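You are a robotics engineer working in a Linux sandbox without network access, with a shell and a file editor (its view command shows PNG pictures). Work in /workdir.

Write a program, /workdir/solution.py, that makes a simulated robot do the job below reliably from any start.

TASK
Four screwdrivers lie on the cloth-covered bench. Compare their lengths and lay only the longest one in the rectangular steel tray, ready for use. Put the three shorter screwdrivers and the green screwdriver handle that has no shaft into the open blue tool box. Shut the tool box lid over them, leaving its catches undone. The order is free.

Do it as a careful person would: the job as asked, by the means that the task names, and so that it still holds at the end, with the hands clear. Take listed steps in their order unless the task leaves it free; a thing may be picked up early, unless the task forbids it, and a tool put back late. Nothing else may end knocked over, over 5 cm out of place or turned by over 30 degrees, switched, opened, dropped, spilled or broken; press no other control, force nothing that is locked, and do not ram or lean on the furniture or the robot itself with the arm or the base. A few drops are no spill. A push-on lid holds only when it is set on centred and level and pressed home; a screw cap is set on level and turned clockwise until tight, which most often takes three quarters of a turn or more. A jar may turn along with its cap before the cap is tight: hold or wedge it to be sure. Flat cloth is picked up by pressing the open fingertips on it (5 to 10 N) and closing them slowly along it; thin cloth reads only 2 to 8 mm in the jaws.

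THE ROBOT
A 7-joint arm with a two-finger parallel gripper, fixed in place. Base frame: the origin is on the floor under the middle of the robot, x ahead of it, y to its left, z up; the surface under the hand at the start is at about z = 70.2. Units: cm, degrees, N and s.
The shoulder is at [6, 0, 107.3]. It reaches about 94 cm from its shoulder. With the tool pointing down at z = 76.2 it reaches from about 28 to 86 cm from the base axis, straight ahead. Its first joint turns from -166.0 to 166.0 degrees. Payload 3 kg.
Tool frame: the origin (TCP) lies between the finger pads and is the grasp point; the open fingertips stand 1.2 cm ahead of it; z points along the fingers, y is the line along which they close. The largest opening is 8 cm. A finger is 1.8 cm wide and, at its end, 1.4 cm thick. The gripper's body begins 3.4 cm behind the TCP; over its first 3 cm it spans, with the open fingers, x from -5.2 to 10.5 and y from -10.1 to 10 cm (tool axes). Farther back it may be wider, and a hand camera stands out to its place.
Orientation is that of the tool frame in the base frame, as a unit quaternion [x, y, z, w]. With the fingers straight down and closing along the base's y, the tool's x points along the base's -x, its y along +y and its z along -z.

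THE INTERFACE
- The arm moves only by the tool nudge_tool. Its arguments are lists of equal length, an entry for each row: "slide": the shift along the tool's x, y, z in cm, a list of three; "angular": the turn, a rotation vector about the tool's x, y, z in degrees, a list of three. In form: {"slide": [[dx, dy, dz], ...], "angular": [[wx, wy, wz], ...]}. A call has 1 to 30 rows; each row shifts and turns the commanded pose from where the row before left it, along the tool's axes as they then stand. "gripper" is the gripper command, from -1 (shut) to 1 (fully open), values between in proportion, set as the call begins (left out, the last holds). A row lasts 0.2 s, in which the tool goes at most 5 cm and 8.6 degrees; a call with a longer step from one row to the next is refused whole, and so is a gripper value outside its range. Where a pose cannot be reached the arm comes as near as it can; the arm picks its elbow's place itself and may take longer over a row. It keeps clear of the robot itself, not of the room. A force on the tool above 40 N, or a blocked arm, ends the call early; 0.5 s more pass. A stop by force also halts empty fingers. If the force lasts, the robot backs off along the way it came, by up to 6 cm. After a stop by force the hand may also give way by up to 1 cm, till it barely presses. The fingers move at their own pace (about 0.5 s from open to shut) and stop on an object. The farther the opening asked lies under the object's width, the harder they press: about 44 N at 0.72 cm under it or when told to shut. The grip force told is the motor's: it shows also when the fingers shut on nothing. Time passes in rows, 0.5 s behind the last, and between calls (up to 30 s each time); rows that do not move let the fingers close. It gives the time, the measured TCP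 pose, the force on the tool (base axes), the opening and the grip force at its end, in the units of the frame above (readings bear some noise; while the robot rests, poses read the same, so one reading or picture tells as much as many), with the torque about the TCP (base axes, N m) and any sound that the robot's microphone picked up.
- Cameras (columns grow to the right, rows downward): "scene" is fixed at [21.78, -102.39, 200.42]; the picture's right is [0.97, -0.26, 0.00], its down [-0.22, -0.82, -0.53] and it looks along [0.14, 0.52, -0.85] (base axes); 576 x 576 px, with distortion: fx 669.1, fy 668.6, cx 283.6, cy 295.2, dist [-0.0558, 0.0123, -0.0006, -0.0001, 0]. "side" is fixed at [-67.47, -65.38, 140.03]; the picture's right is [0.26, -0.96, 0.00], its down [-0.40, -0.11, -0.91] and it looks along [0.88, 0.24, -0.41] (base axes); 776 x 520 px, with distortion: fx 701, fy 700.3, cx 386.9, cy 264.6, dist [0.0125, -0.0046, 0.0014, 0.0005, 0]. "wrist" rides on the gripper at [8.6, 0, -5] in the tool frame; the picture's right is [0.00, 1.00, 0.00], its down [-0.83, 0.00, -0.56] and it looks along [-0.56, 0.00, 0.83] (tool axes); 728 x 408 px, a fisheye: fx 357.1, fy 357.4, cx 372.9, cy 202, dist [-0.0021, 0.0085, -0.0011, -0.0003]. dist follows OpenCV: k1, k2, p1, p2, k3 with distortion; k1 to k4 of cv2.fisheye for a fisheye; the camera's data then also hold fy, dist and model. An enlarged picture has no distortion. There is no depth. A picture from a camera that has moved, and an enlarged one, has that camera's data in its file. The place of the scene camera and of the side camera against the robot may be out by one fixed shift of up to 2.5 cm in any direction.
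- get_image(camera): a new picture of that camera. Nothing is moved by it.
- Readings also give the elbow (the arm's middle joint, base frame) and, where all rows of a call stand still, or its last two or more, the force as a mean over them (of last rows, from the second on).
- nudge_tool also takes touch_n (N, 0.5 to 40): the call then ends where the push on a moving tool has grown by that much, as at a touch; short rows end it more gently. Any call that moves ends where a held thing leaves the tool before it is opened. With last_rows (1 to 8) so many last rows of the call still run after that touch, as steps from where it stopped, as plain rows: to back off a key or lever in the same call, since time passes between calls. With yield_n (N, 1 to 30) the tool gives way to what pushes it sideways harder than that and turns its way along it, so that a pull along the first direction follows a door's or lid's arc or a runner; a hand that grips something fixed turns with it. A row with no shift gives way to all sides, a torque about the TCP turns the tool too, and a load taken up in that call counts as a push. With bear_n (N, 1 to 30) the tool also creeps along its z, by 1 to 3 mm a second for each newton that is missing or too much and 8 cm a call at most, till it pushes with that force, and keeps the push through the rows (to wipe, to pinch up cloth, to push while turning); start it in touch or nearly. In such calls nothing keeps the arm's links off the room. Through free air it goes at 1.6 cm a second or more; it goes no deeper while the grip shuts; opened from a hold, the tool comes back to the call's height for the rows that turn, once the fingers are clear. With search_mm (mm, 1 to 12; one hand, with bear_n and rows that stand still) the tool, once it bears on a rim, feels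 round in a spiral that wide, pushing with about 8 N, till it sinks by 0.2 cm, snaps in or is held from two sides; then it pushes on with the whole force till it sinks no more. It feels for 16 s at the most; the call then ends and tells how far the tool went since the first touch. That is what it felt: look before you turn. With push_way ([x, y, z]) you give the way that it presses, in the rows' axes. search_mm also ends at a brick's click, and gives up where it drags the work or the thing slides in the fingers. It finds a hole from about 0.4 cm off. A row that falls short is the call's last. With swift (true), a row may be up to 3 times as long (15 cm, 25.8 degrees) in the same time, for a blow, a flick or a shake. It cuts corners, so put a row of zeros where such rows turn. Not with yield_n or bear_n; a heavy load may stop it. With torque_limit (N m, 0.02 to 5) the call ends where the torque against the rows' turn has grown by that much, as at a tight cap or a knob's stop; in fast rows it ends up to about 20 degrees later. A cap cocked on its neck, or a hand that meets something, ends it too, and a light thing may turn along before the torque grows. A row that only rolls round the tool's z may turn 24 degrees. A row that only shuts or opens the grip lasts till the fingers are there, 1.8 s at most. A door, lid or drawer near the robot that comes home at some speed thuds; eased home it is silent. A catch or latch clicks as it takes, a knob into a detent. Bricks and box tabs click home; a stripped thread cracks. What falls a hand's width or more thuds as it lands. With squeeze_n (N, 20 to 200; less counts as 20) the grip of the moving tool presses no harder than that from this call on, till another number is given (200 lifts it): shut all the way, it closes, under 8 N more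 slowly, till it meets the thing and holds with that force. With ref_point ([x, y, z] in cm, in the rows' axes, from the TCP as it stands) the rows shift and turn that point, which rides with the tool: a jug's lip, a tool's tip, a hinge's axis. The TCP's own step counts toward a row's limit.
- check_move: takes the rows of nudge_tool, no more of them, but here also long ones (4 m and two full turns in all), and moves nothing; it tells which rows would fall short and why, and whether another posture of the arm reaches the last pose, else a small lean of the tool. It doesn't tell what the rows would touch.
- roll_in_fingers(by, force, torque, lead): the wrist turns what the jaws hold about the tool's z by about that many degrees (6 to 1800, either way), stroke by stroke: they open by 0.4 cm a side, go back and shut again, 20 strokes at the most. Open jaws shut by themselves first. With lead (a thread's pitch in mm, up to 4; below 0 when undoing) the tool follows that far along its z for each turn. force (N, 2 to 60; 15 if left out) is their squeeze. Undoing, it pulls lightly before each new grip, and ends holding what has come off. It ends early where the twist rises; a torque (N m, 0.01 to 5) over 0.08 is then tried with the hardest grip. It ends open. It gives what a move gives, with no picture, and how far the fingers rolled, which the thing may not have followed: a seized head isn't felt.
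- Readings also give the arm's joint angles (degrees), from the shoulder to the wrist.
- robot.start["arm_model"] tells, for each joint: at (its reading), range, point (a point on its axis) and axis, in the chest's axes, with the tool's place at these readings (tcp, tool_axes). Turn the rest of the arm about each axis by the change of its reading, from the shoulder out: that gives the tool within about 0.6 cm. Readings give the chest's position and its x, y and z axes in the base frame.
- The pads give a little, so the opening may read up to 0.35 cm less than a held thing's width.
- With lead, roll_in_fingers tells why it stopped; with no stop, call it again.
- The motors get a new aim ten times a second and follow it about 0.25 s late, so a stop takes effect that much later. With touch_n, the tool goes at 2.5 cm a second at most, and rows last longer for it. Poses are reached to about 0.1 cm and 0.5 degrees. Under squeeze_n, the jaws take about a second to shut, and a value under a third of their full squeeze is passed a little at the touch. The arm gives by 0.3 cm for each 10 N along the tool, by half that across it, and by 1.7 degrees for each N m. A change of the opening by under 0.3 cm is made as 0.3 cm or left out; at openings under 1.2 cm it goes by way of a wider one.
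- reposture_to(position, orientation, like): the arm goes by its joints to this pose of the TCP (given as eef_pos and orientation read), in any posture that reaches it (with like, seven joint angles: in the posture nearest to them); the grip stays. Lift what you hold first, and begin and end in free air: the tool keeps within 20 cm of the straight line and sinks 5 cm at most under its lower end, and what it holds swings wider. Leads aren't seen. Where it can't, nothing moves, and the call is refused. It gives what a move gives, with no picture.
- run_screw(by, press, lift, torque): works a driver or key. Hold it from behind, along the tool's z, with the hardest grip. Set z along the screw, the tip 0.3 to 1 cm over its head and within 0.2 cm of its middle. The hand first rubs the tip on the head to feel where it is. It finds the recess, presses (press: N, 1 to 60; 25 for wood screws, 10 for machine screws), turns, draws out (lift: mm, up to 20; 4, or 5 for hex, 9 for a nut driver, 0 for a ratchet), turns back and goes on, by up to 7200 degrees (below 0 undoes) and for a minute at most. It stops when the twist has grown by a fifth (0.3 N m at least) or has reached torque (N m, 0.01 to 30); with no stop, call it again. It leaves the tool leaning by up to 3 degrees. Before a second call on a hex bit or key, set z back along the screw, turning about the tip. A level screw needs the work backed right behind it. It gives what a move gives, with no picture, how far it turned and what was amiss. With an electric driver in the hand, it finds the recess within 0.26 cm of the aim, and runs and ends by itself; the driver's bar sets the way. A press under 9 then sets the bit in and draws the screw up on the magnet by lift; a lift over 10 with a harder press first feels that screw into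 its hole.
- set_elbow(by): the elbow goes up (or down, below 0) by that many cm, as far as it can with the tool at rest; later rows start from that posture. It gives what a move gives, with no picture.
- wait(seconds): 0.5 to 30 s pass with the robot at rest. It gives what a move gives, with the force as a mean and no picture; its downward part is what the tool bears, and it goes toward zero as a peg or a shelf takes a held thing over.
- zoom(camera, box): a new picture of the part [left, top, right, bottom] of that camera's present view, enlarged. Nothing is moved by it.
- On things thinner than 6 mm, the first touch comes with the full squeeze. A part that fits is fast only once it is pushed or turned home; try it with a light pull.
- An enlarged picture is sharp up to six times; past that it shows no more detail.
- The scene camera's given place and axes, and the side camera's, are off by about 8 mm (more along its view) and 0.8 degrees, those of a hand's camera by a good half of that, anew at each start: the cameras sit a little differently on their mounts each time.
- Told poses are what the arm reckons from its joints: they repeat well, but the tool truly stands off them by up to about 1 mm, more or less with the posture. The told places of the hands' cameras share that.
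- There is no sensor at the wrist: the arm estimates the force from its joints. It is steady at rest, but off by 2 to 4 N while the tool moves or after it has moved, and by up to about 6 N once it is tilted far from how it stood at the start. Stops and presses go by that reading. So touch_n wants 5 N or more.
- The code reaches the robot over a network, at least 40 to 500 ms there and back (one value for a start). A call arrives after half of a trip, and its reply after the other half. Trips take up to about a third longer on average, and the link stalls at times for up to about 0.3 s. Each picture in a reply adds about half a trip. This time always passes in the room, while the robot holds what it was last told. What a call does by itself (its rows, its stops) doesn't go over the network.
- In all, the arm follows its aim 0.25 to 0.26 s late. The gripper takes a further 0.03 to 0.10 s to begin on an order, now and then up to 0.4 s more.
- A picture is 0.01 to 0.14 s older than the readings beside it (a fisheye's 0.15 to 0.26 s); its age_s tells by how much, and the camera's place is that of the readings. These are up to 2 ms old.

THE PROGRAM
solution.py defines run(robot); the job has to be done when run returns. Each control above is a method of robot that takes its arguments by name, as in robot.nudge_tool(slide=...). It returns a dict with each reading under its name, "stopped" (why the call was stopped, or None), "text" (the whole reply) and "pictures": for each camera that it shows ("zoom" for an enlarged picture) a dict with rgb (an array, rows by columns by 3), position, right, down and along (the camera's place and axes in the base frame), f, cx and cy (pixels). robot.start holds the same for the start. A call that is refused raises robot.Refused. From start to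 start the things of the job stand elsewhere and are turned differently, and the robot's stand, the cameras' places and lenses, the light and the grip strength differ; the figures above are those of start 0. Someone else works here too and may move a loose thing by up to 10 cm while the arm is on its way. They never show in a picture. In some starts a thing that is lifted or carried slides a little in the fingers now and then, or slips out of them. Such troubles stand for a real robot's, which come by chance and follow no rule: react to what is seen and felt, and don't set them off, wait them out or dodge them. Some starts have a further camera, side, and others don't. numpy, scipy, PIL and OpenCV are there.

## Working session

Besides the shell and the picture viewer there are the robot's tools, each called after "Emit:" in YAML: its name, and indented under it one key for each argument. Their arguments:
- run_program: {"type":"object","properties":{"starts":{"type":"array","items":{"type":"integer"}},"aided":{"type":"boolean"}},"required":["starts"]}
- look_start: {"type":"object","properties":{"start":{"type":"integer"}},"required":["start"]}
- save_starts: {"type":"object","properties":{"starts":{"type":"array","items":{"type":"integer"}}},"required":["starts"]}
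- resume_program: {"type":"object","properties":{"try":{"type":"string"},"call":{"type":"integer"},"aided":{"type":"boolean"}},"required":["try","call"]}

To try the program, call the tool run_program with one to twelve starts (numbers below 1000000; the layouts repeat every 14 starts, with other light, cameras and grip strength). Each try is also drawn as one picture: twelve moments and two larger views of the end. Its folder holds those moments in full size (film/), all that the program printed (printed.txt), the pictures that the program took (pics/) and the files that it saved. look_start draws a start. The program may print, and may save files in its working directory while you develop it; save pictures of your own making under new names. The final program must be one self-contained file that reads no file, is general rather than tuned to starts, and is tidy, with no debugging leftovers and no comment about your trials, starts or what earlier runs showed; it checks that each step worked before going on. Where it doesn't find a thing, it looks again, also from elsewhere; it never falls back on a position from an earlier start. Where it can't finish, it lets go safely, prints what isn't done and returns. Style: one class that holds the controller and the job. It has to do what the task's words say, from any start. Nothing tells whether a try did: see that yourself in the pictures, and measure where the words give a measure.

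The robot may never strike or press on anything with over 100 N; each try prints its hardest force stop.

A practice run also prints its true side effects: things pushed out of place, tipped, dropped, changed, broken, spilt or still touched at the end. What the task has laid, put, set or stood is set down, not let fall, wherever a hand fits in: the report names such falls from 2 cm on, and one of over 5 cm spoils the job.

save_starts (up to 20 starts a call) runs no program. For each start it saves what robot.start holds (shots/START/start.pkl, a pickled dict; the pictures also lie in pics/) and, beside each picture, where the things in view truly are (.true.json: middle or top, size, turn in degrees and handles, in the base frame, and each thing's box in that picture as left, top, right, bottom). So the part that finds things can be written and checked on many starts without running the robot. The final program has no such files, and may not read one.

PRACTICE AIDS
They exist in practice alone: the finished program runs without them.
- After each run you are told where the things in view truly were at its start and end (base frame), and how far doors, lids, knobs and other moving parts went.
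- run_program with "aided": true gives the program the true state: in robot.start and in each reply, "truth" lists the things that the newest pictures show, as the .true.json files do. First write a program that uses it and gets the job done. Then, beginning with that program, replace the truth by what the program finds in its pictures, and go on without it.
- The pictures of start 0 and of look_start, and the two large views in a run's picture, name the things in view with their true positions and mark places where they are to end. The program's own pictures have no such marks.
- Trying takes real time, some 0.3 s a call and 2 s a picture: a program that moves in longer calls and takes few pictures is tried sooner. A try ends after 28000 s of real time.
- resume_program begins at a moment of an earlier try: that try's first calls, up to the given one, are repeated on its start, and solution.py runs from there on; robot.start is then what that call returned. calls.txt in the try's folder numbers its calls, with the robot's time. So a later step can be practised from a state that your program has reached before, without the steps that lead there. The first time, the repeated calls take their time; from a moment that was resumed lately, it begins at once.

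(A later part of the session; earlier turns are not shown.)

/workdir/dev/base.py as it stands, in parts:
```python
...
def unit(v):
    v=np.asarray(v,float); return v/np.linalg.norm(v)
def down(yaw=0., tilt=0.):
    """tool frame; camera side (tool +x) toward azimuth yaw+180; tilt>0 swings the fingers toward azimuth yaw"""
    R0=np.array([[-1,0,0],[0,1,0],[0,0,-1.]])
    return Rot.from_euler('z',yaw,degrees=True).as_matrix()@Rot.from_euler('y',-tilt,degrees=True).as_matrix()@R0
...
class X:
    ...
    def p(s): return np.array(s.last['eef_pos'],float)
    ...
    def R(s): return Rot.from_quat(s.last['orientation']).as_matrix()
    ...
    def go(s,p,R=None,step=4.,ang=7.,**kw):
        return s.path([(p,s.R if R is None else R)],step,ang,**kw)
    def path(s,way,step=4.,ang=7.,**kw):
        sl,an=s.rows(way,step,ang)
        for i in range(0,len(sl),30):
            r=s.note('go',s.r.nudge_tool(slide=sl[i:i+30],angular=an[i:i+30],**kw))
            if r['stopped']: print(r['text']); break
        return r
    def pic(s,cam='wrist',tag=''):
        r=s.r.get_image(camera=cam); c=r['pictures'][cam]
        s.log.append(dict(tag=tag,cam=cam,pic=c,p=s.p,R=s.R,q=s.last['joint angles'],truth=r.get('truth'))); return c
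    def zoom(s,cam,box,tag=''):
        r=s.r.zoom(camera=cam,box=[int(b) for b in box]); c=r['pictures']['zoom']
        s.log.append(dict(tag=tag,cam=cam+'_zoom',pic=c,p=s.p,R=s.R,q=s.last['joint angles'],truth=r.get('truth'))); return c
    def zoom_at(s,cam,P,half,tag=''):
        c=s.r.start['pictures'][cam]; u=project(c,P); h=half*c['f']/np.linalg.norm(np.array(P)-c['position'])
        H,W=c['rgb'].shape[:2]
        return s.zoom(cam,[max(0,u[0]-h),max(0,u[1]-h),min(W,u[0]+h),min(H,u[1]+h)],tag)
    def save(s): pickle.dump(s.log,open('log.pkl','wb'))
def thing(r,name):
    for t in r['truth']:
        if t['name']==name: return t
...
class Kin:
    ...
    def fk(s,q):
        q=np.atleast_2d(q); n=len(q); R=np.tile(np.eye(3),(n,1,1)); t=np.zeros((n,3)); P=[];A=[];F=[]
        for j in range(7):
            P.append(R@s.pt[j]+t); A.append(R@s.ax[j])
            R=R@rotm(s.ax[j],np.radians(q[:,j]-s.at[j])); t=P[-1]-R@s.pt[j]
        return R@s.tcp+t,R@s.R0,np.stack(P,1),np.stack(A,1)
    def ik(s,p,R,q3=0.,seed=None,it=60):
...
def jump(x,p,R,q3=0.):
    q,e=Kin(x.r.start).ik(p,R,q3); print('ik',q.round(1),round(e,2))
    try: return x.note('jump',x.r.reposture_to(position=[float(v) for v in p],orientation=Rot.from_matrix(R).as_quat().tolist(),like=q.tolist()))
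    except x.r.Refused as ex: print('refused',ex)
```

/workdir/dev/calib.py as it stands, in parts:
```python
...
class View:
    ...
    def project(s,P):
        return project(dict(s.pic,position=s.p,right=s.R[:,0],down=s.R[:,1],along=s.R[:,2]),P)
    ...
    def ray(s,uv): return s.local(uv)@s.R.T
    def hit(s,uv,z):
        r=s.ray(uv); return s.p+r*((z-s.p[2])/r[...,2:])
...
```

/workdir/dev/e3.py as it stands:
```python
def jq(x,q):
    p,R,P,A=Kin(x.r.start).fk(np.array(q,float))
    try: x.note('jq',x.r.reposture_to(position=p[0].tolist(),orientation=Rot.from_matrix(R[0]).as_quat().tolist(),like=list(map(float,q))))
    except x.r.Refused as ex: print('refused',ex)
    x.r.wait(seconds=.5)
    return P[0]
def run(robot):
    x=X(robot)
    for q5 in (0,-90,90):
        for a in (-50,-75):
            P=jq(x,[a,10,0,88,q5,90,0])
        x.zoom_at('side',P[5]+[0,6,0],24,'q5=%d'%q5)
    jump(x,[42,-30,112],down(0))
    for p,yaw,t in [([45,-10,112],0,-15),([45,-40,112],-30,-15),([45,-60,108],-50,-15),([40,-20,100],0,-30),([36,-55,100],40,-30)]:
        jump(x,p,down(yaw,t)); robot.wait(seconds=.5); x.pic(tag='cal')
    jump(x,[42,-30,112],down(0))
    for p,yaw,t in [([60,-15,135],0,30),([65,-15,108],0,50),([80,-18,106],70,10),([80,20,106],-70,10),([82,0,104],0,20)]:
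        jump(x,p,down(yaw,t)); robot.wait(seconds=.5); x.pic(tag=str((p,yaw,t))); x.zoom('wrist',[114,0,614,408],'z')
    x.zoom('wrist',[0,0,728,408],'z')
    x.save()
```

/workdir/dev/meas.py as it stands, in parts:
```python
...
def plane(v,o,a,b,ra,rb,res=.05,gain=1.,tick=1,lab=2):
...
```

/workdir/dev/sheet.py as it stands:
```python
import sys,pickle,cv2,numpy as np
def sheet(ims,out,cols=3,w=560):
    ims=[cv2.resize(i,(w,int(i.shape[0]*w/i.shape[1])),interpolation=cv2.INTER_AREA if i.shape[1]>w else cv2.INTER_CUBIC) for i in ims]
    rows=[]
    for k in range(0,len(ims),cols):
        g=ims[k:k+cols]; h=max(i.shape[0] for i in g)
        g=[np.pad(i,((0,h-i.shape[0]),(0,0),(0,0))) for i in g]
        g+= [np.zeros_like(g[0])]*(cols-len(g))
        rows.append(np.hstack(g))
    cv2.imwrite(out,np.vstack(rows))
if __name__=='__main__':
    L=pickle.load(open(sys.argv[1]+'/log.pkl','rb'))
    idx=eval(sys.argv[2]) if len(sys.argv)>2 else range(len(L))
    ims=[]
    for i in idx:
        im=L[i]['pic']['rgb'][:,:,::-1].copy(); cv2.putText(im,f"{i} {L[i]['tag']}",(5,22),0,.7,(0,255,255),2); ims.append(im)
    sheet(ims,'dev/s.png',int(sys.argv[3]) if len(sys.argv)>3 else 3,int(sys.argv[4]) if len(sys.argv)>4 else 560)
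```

View /workdir/dev/s1.png

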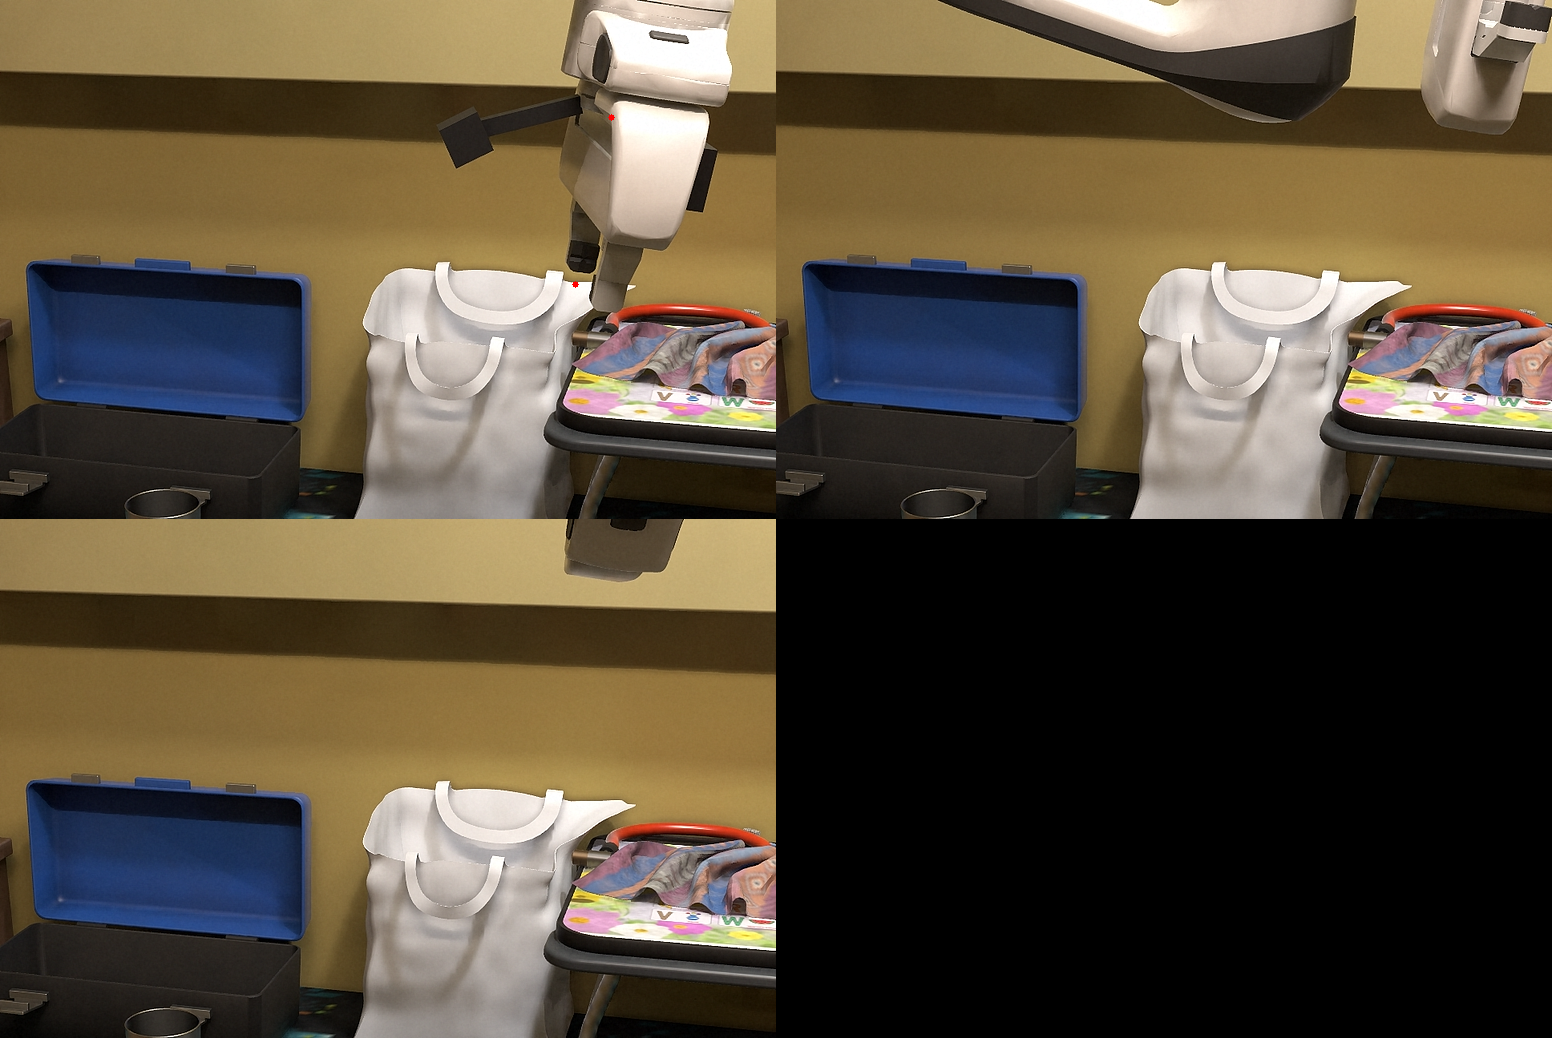

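View /workdir/dev/s.png

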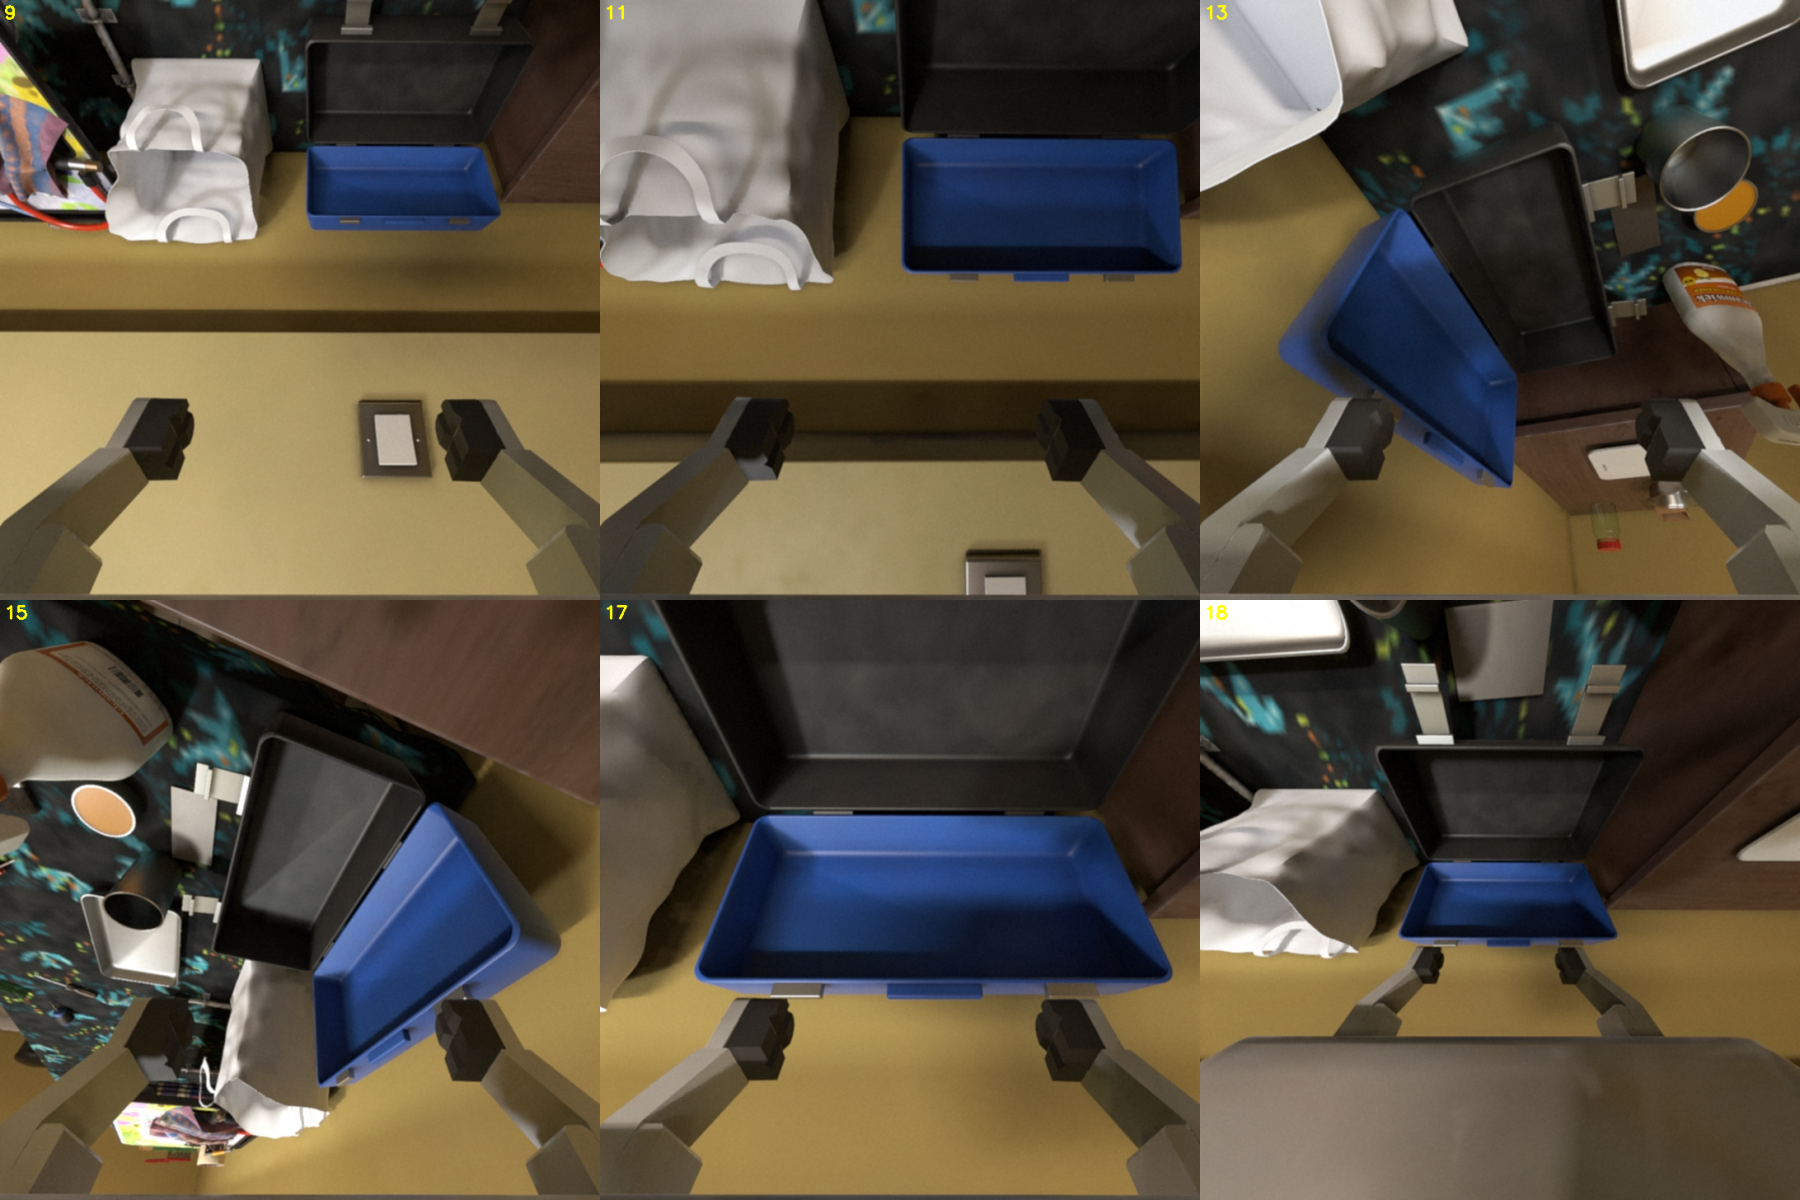

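```bash
cd /workdir; cat > dev/m5.py <<'E'
from calib import *
from meas import plane
from sheet import sheet
L=pickle.load(open('runs/004_start0/log.pkl','rb')); fix=np.array([.02,.03,.15,.06,.3,-.33]); V=[View(l['pic'],fix) for l in L]
def line(obs):
    A=[];b=[]
    for v,uv in obs:
        r=v.ray(np.array(uv,float)); n=np.array([r[2],-r[0]]); A.append(n); b.append(n@v.p[[0,2]])
    return np.linalg.solve(A,b).round(1)
k=728/600
print('overhang edge',line([(V[9],[364,331*k]),(V[11],[364,461*k])]))
print('table/wall',V[9].hit(np.array([290*k,153*k]),70.2),V[11].hit(np.array([280*k,117*k]),70.2))
a=np.radians(92.6); u=np.array([-np.cos(a),0,np.sin(a)]); n=np.array([np.sin(a),0,np.cos(a)]); piv=np.array([93.1,1.4,79.6])
ims=[plane(V[15],piv+[0,17.9,0],n,-u,(-3,11),(-21,2),.03,1.3),plane(V[9],piv+18*u,[0,1,0],n,(-20,20),(-3,10),.04,1.3)]
cv2.imwrite('dev/s.png',np.hstack([ims[0],np.pad(ims[1],((0,ims[0].shape[0]-ims[1].shape[0]),(0,0),(0,0)))]))
E
python3 dev/m5.py
cat > dev/e4.py <<'E'
def run(robot):
    x=X(robot); K=Kin(robot.start)
    def pose(az,q5,q6):
        q=[az,35,0,90,q5,q6,0]; P=jq(x,q); x.zoom_at('side',P[5]+[0,5,-2],24,'az%d q5=%d'%(az,q5))
    jq(x,[-70,20,0,90,0,70,0])
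    pose(-75,0,55); pose(-75,-90,90); jq(x,[-75,30,0,85,0,55,0]); pose(-75,90,90)
    jump(x,[42,-30,112],down(0)); jump(x,[55,0,104],down(0,20)); jump(x,[55,0,112],down(0,60))
    x.zoom('wrist',[160,0,568,408],'lid')
    jump(x,[55,-20,108],down(50,20)); x.zoom('wrist',[160,0,568,408],'lid')
    x.save()
E
sed -n '1,6p' dev/e3.py >> dev/base.py; cat dev/base.py dev/e4.py > solution.py
```

```text
overhang edge [ 93.  120.1]
table/wall [102.88238053 -21.04314075  70.2       ] [102.7304746  -20.47342575  70.2       ]
```

View /workdir/dev/s.png

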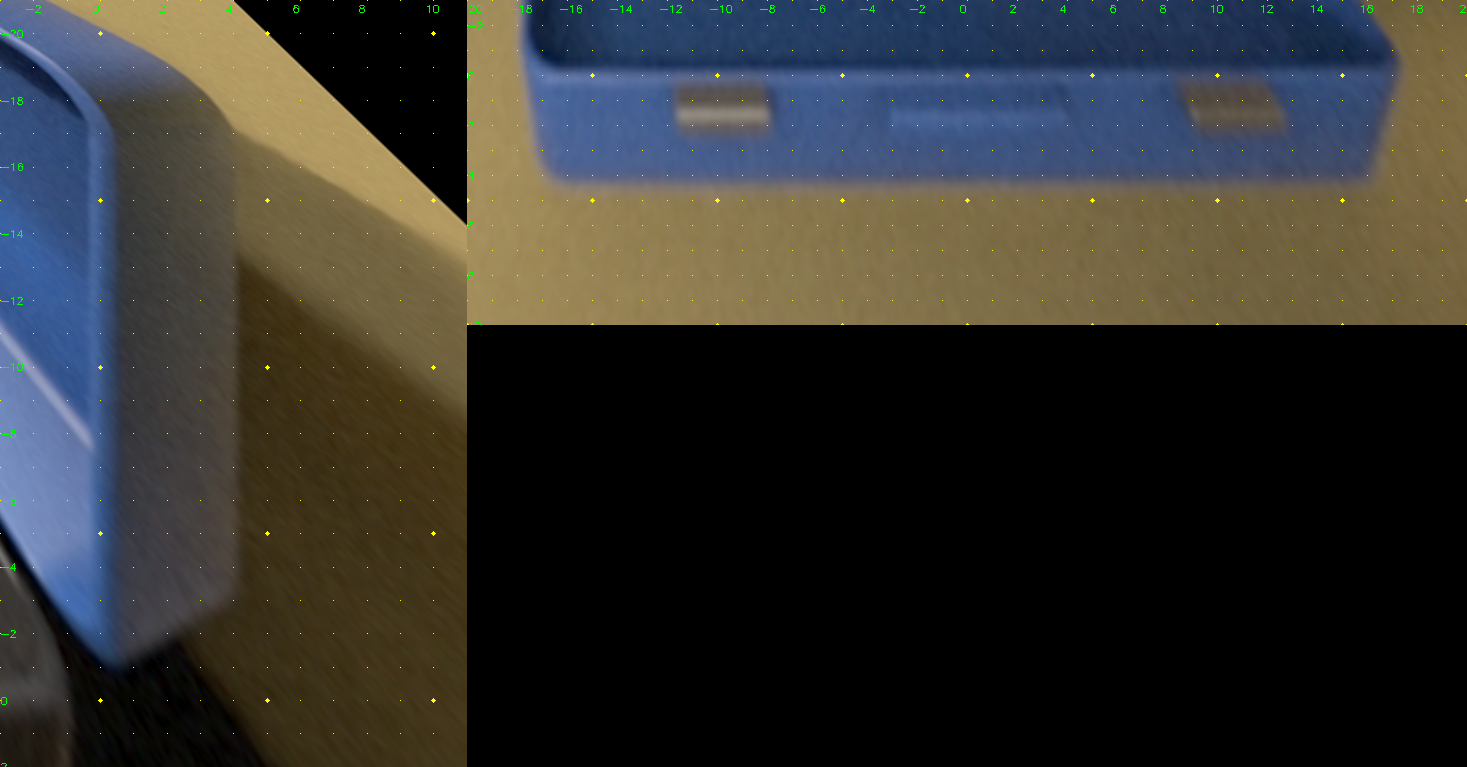

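Emit:
run_program:
  starts: [0]
  aided: true

```text
start 0: the program ran to its end; ended at 28 s after 19 calls; force stops 0; side effects: none; picture: runs/005_start0/film.png
truly, at the start (base frame, cm): large screwdriver middle [29.1, -29.9, 71.5], turned -89.0 degrees; tool tray top [61.0, -30.1, 70.6], turned -88.0 degrees; thin screwdriver middle [43.9, -55.8, 70.9], turned 155.0 degrees; toolbox top [84.0, 1.4, 70.6], turned -90.0 degrees; short screwdriver middle [39.6, -18.2, 71.1], turned 43.0 degrees; stubby screwdriver middle [39.9, -70.4, 71.8], turned 115.0 degrees; screwdriver handle middle [29.9, -61.0, 71.3], turned -30.0 degrees; tool box lid middle [97.7, 1.4, 88.8], turned to 92.6 degrees (shut 0.0, open 105.0); spray bottle trigger middle [56.8, 16.2, 92.7], turned to -0.0 degrees (shut 0.0, open 20.0)
truly, at the end (base frame, cm): large screwdriver middle [29.1, -29.9, 71.5], turned -89.0 degrees; tool tray top [61.0, -30.1, 70.6], turned -88.0 degrees; thin screwdriver middle [43.9, -55.8, 70.9], turned 155.0 degrees; toolbox top [84.0, 1.4, 70.6], turned -90.0 degrees; short screwdriver middle [39.6, -18.2, 71.1], turned 43.0 degrees; stubby screwdriver middle [39.9, -70.4, 71.8], turned 115.0 degrees; screwdriver handle middle [29.9, -61.0, 71.3], turned -30.0 degrees; tool box lid middle [97.7, 1.4, 88.8], turned to 92.6 degrees (shut 0.0, open 105.0); steel tumbler middle [64.0, -9.6, 75.2], turned -90.0 degrees; tool box right catch middle [72.5, -8.6, 76.7], turned to 80.0 degrees (shut 0.0, open 80.0); steel tray middle [61.0, -30.1, 71.6], turned -88.0 degrees; spray bottle trigger middle [56.8, 16.2, 92.7], turned to -0.0 degrees (shut 0.0, open 20.0); grease tin middle [58.0, 0.4, 71.6], turned -80.0 degrees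; grease brush middle [45.0, 2.4, 70.8], turned -78.0 degrees; spanner middle [34.0, -7.6, 70.6], turned -10.0 degrees; steel plate middle [68.5, -0.1, 70.4], turned -87.0 degrees
truly, parts that move: tool box lid turns from 0 (shut) to 105 (open) degrees: 92.6 at the start, 92.6 to 92.6 on the way, 92.6 at the end; spray bottle trigger turns from 0 (shut) to 20 (open) degrees: -0 at the start, -0 to -0 on the way, -0 at the end; tool box right catch turns from 0 (shut) to 80 (open) degrees: 80 at the start, 80 to 80 on the way, 80 at the end; tool box left catch turns from 0 (shut) to 80 (open) degrees: 80 at the start, 80 to 80 on the way, 80 at the end; kitchen scale tare button slides from 0 (shut) to 2 (open) mm: -0 at the start, -0 to -0 on the way, -0 at the end
jq {'t': 2.3, 'eef_pos': [28.6, -62.28, 108.03], 'orientation': [0.574, 0.819, 0.0, -0.001], 'force': [1.3, 0.9, 1.1], 'gripper_width': 7.99, 'joint angles': [-69.8, 20.1, -0.3, 89.9, 0.1, 70.1, -0.1], 'stopped': None} []
jq {'t': 4.6, 'eef_pos': [24.06, -67.49, 92.6], 'orientation': [0.608, 0.794, 0.0, 0.0], 'force': [0.4, 0.6, 2.4], 'gripper_width': 7.99, 'joint angles': [-76.1, 35.0, 1.4, 89.9, -0.9, 55.1, 0.4], 'stopped': None} []
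jq {'t': 8.7, 'eef_pos': [3.67, -71.27, 108.17], 'orientation': [0.243, 0.666, -0.403, -0.579], 'force': [1.3, 1.7, 2.2], 'gripper_width': 7.99, 'joint angles': [-72.3, 34.9, -3.5, 90.0, -88.2, 88.6, -0.2], 'stopped': None} []
jq {'t': 12.7, 'eef_pos': [25.01, -71.02, 102.9], 'orientation': [0.607, 0.79, -0.052, 0.068], 'force': [0.1, -0.1, 2.0], 'gripper_width': 7.99, 'joint angles': [-76.0, 30.1, 1.2, 84.8, -0.7, 55.2, 0.4], 'stopped': None} []
jq {'t': 16.7, 'eef_pos': [43.65, -60.57, 108.11], 'orientation': [0.579, 0.404, 0.665, 0.241], 'force': [-1.2, 1.0, 1.6], 'gripper_width': 7.99, 'joint angles': [-75.5, 35.0, 0.7, 90.0, 89.7, 89.8, 0.1], 'stopped': None} []
ik [-39.8 -15.6   0.  128.4  -0.   67.2 -39.8] 0.0
jump {'t': 20.9, 'eef_pos': [42.02, -30.04, 112.06], 'orientation': [-0.001, 1.0, 0.0, 0.0], 'force': [1.1, 1.4, 1.1], 'gripper_width': 7.99, 'joint angles': [-42.6, -15.5, 2.6, 128.2, 0.8, 67.2, -40.6], 'stopped': None} []
ik [  0.  -15.4   0.  147.3   0.   28.1   0. ] 0.0
jump {'t': 22.9, 'eef_pos': [55.03, 0.01, 104.03], 'orientation': [0.0, 0.985, -0.003, 0.172], 'force': [0.3, -0.5, 1.3], 'gripper_width': 7.99, 'joint angles': [-0.3, -15.3, 0.4, 147.1, -0.4, 28.4, 0.4], 'stopped': None} []
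ik [  0.  -20.9   0.  162.7  -0.  -21.8   0. ] 0.0
jump {'t': 24.8, 'eef_pos': [55.03, 0.02, 112.01], 'orientation': [-0.001, 0.865, 0.002, 0.502], 'force': [-0.7, 0.3, 1.9], 'gripper_width': 7.99, 'joint angles': [1.4, -20.8, -1.4, 162.7, 0.1, -22.0, -0.4], 'stopped': None} []
ik [-27.7  -5.5   0.  125.6  23.3  57.7 -89.9] 0.0
jump {'t': 27.9, 'eef_pos': [55.02, -19.97, 108.01], 'orientation': [-0.416, 0.893, 0.073, 0.155], 'force': [1.0, 1.4, 1.7], 'gripper_width': 7.99, 'joint angles': [-24.0, -5.4, -3.5, 125.4, 22.5, 57.8, -89.1], 'stopped': None} []
```

```bash
cd /workdir; cat > dev/m6.py <<'E'
from calib import *
from sheet import sheet
L=pickle.load(open('runs/005_start0/log.pkl','rb')); st=pickle.load(open('shots/0/start.pkl','rb')); K=Kin(st)
ims=[]
for l in L[:3]:
    v=View(l['pic']); v.p=v.p+v.R[:,0]*-1.2+v.R[:,1]*.4; im=l['pic']['rgb'][:,:,::-1].copy(); p,R,P,A=K.fk(np.array(l['q'])); print(l['q'],p[0].round(2),l['p'],A[0,5].round(2))
    for Q in [p[0],P[0,5],P[0,6],P[0,3]]+[P[0,5]-A[0,4]*d for d in (5,10,15,20,25,30)]+[P[0,5]+A[0,5]*d for d in (5,10)]:
        cv2.circle(im,tuple(v.project(Q).round().astype(int)),3,(0,0,255),-1)
    print(v.f[0]/np.linalg.norm(P[0,5]-v.p),'px/cm',im.shape)
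    ims.append(im)
sheet(ims[:3],'dev/s1.png',2,776)
E
python3 dev/m6.py
```

```text
[-76.1, 35.0, 1.4, 89.9, -0.9, 55.1, 0.4] [ 24.16 -67.51  92.57] [ 24.06 -67.49  92.6 ] [0.96 0.27 0.  ]
10.914283833141107 px/cm (519, 776, 3)
[-72.3, 34.9, -3.5, 90.0, -88.2, 88.6, -0.2] [  3.72 -71.29 108.22] [  3.67 -71.27 108.17] [-0.14  0.55 -0.82]
10.911198336395312 px/cm (519, 776, 3)
[-75.5, 35.0, 0.7, 90.0, 89.7, 89.8, 0.1] [ 43.71 -60.56 108.16] [ 43.65 -60.57 108.11] [ 0.15 -0.55  0.82]
10.904881177255964 px/cm (519, 776, 3)
```

View /workdir/dev/s1.png

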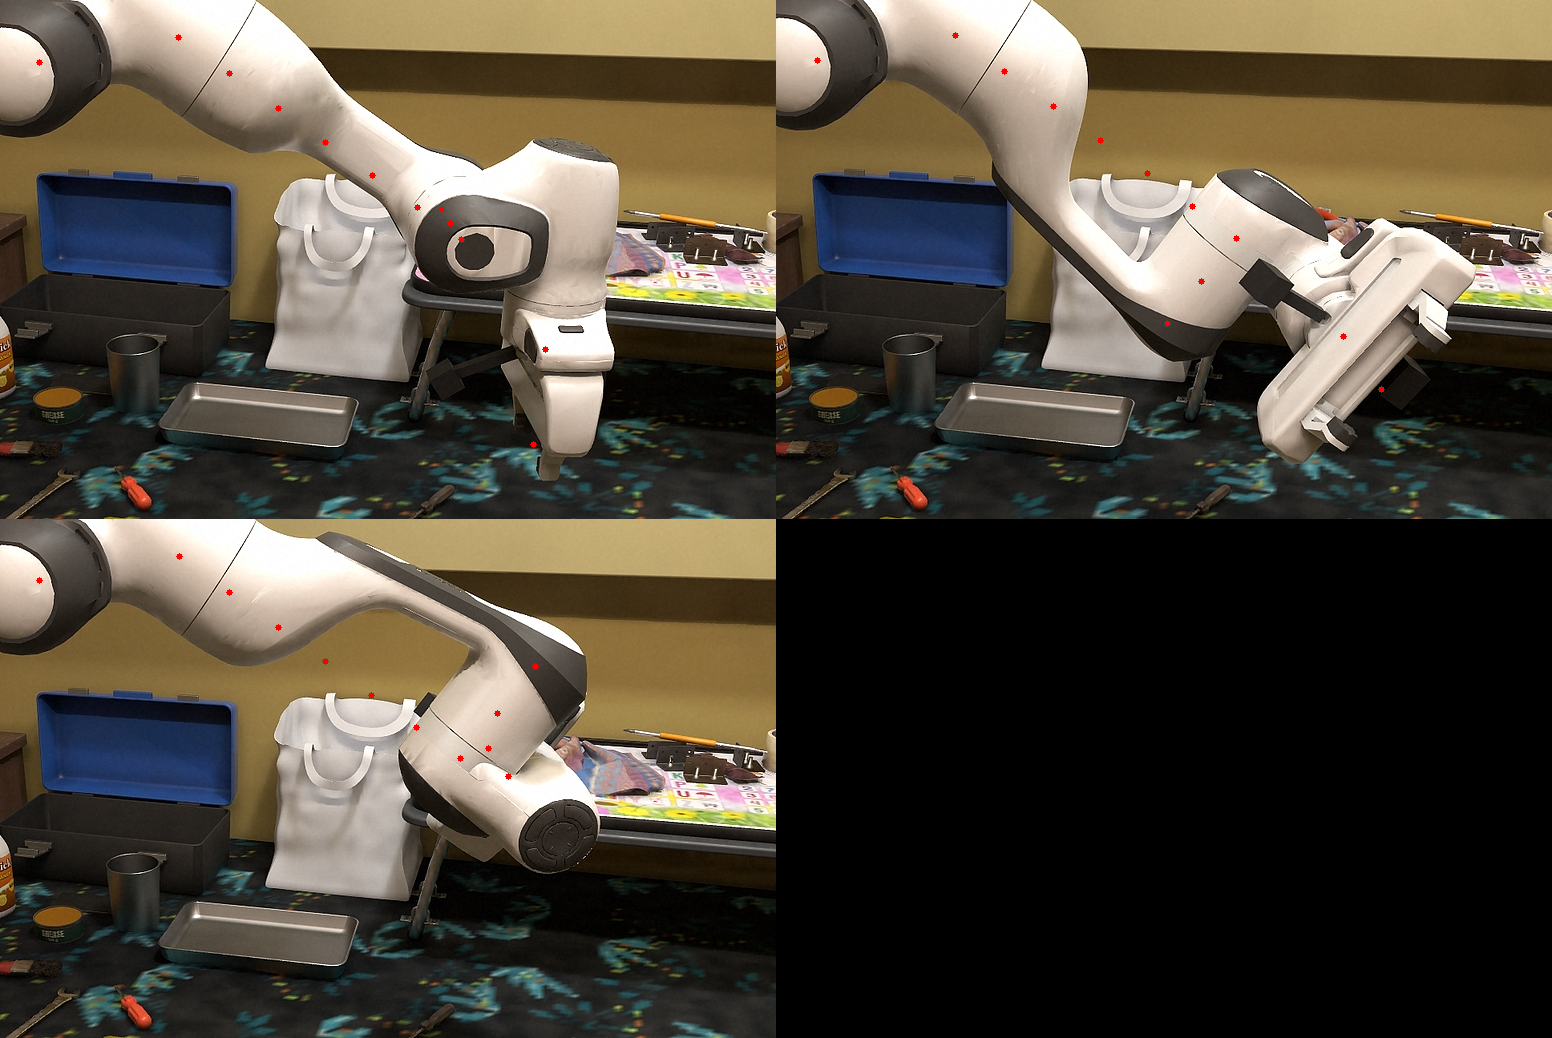

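```bash
cd /workdir
cat > dev/e5.py <<'E'
def run(robot):
    x=X(robot); lid=thing(robot.start,'tool box lid'); piv=np.array(lid['pivot']); a0=lid['now']
    def at(a,u,n,y=0):
        a=np.radians(a); return piv+u*np.array([-np.cos(a),0,np.sin(a)])+n*np.array([np.sin(a),0,np.cos(a)])+[0,y,0]
    def ang(): 
        r=robot.get_image(camera='scene'); t=thing(r,'tool box lid'); print('LID',t['now'],t['pivot'])
    def pose(a,u=19.0,tilt=45):
        R=down(180,-tilt); return at(a,u,1.35,-10)-.7*R[:,2],R
    jump(x,[55,-10,112],down(90,0)); jump(x,[62,-8,112],down(180,-20))
    p,R=pose(a0,23); jump(x,p,R); x.go(x.p,x.R,gripper=.4); x.zoom('wrist',[264,200,464,400],'pre')
    x.go(*pose(a0),step=1,touch_n=6); x.go(x.p,x.R,gripper=-1,squeeze_n=20); robot.wait(seconds=1); x.zoom('wrist',[264,200,464,400],'grip'); ang()
    a=a0
    for b in (80,65,50):
        x.path([pose(c) for c in np.linspace(a,b,6)[1:]],step=1.); ang()
        x.go(x.p,x.R,gripper=.4); robot.wait(seconds=2); r=robot.wait(seconds=.5); print(r['text'][-200:]); ang(); x.zoom_at('side',x.p,20,'open%d'%b)
        a=thing(robot.get_image(camera='scene'),'tool box lid')['now']
        if abs(a-b)>3: break
        x.go(x.p,x.R,gripper=-1,squeeze_n=20); robot.wait(seconds=1)
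    x.save()
E
cat dev/base.py dev/e5.py > solution.py
```

```text
(no output)
```

Emit:
run_program:
  starts: [0]
  aided: true

```text
start 0: the program ran to its end; ended at 25 s after 18 calls; force stops 1, the hardest at 40 N; side effects: none; picture: runs/006_start0/film.png
truly, at the start (base frame, cm): large screwdriver middle [29.1, -29.9, 71.5], turned -89.0 degrees; tool tray top [61.0, -30.1, 70.6], turned -88.0 degrees; thin screwdriver middle [43.9, -55.8, 70.9], turned 155.0 degrees; toolbox top [84.0, 1.4, 70.6], turned -90.0 degrees; short screwdriver middle [39.6, -18.2, 71.1], turned 43.0 degrees; stubby screwdriver middle [39.9, -70.4, 71.8], turned 115.0 degrees; screwdriver handle middle [29.9, -61.0, 71.3], turned -30.0 degrees; tool box lid middle [97.7, 1.4, 88.8], turned to 92.6 degrees (shut 0.0, open 105.0); spray bottle trigger middle [56.8, 16.2, 92.7], turned to -0.0 degrees (shut 0.0, open 20.0)
truly, at the end (base frame, cm): large screwdriver middle [29.1, -29.9, 71.5], turned -89.0 degrees; tool tray top [61.0, -30.1, 70.6], turned -88.0 degrees; thin screwdriver middle [43.9, -55.8, 70.9], turned 155.0 degrees; toolbox top [83.4, 1.3, 70.6], turned -89.0 degrees; short screwdriver middle [39.6, -18.2, 71.1], turned 43.0 degrees; stubby screwdriver middle [39.9, -70.4, 71.8], turned 115.0 degrees; screwdriver handle middle [29.9, -61.0, 71.3], turned -30.0 degrees; tool box lid middle [97.8, 1.5, 88.4], turned to 97.0 degrees (shut 0.0, open 105.0); tool box middle [83.4, 1.3, 75.0], turned -89.0 degrees; tool box right catch middle [72.0, -8.8, 76.7], turned to 80.0 degrees (shut 0.0, open 80.0); cloth bag middle [91.8, -37.3, 82.4]; tool box left catch middle [71.8, 11.2, 76.7], turned to 80.0 degrees (shut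 0.0, open 80.0); steel tumbler middle [64.0, -9.6, 75.2], turned -90.0 degrees; steel plate middle [68.5, -0.1, 70.4], turned -87.0 degrees; spray bottle trigger middle [56.8, 16.2, 92.7], turned to -0.0 degrees (shut 0.0, open 20.0); spray bottle middle [60.0, 14.4, 83.7], turned -30.0 degrees
truly, parts that move: tool box lid turns from 0 (shut) to 105 (open) degrees: 92.6 at the start, 80.3 to 97 on the way, 97 at the end; spray bottle trigger turns from 0 (shut) to 20 (open) degrees: -0 at the start, -0 to -0 on the way, -0 at the end; tool box right catch turns from 0 (shut) to 80 (open) degrees: 80 at the start, 80 to 80 on the way, 80 at the end; tool box left catch turns from 0 (shut) to 80 (open) degrees: 80 at the start, 80 to 80 on the way, 80 at the end
ik [ -11.5  -10.1    0.   122.7   -0.    67.4 -101.5] 0.0
jump {'t': 2.8, 'eef_pos': [54.99, -9.98, 112.02], 'orientation': [0.708, -0.707, 0.0, 0.001], 'force': [-1.1, 1.8, 2.2], 'gripper_width': 7.99, 'joint angles': [-9.4, -10.1, -1.9, 122.6, -0.5, 67.5, -101.3], 'stopped': None} []
ik [  -8.7   -8.2    0.   127.     4.5   41.5 -191.5] 0.0
jump {'t': 5.7, 'eef_pos': [61.94, -8.01, 111.98], 'orientation': [0.985, -0.001, 0.175, -0.001], 'force': [-0.7, -0.3, 1.8], 'gripper_width': 7.99, 'joint angles': [-5.5, -8.3, -3.1, 127.1, 3.9, 41.4, -191.1], 'stopped': None} []
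ik [  -5.4   53.     0.    61.2   10.6   21.3 -193.8] 0.0
jump {'t': 7.9, 'eef_pos': [88.68, -8.52, 107.82], 'orientation': [0.948, 0.006, 0.318, 0.0], 'force': [-2.1, -0.2, -1.0], 'gripper_width': 7.99, 'joint angles': [-6.4, 36.4, 0.4, 78.5, 7.8, 28.3, -192.5], 'stopped': 'the force on the tool passed its limit at 40 N (the readings are from after the stop); the commanded pose is now the measured one'} []
go {'t': 8.9, 'eef_pos': [88.64, -8.55, 107.83], 'orientation': [0.949, 0.006, 0.317, 0.0], 'force': [-2.5, -0.1, -0.4], 'gripper_width': 5.62, 'joint angles': [-6.4, 36.4, 0.4, 78.5, 7.8, 28.7, -192.5], 'stopped': None} []
go {'t': 13.9, 'eef_pos': [94.8, -8.67, 99.1], 'orientation': [0.924, 0.003, 0.382, 0.001], 'force': [-0.8, -0.1, 2.5], 'gripper_width': 5.62, 'joint angles': [-7.4, 55.3, 3.1, 62.8, 7.3, 17.4, -193.2], 'stopped': None} []
go {'t': 15.9, 'eef_pos': [94.78, -8.61, 99.11], 'orientation': [0.924, 0.003, 0.382, 0.001], 'force': [1.1, 2.2, 1.5], 'gripper_width': 3.6, 'joint angles': [-7.3, 55.3, 3.1, 62.8, 7.3, 17.4, -193.1], 'stopped': None} []
LID 92.7 [93.1, 1.4, 79.6]
go {'t': 19.4, 'eef_pos': [90.72, -8.6, 98.97], 'orientation': [0.923, 0.0, 0.386, 0.0], 'force': [1.9, 1.4, 2.3], 'gripper_width': 3.6, 'joint angles': [-11.1, 46.1, 7.3, 80.3, 4.0, 8.8, -191.8], 'stopped': None} []
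LID 80.3 [93.1, 1.3, 79.6]
go {'t': 20.5, 'eef_pos': [90.67, -8.62, 99.06], 'orientation': [0.923, -0.001, 0.384, 0.0], 'force': [-0.6, -1.3, 0.9], 'gripper_width': 5.62, 'joint angles': [-11.1, 45.9, 7.2, 80.4, 3.9, 9.0, -191.7], 'stopped': None} []
45.9, 7.2, 80.4, 3.9, 9.0, -191.7]
elbow: [34.1, -4.39, 123.4]
chest position: [0.01, -0.0, 107.31]
chest axes: [[1.0, 0.0, 0.0], [0.0, 1.0, 0.0], [0.0, 0.0, 1.0]]
stops so far: 1, the hardest at 40 N
LID 97.0 [92.5, 1.4, 79.6]
```

```bash
cd /workdir
cat > dev/e6.py <<'E'
def look(x,az,rad,z,out,turn=0,tag=''):
    a=np.radians(az); c=np.array([6+rad*np.cos(a),rad*np.sin(a),z]); lookc(x,c,az+turn,out,tag)
def lookc(x,c,yaw,out,tag):
    R=down(yaw,out-34); p=np.array(c)-R@[8.6,0,-5]; q,e=Kin(x.r.start).ik(p,R)
    try: x.last=x.r.reposture_to(position=p.tolist(),orientation=Rot.from_matrix(R).as_quat().tolist(),like=q.tolist())
    except x.r.Refused as ex: print('refused',tag,ex); return
    if x.last['stopped']: print(tag,x.last['stopped'])
    x.last=x.r.wait(seconds=.5); x.pic(tag=tag)
def run(robot):
    x=X(robot); T={}
    look(x,-40,34,112,10,45,'cal'); look(x,-40,40,106,0,-50,'cal')
    for az in (-70,-58,-46,-34,-22,-10,2,14): look(x,az,40,118,10,0,'near')
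    for az in (14,2,-10,-22,-34,-46): look(x,az,49,120,32,0,'far')
    for l in x.log:
        for t in l['truth']: T[t['name']]=t
    lid=T['tool box lid']; piv=np.array(lid['pivot']); ax=np.array(lid['axis']); back=np.cross(ax,[0,0,1.]); c=piv-9.1*back
    lookc(x,[c[0]-24,c[1]-8,116],10,32,'box'); lookc(x,[c[0]-12,c[1]+6,114],0,28,'box'); lookc(x,[c[0]-10,c[1]-6,112],0,28,'box')
    jump(x,[45,-20,112],down(-20))
    for n in ['short screwdriver','large screwdriver','thin screwdriver','screwdriver handle','stubby screwdriver']:
        t=T[n]; p=np.array(t['centre']); az=np.degrees(np.arctan2(p[1],p[0]-6)); d=unit([p[0]-6,p[1],0]); r=np.hypot(p[0]-6,p[1])
        off=np.clip(r-45,4,20); lookc(x,p-off*d+[0,0,29],az,np.degrees(np.arctan2(off,29))+5,n)
    x.log.append(T); x.save()
E
cat dev/base.py dev/e6.py > solution.py
```

```text
(no output)
```

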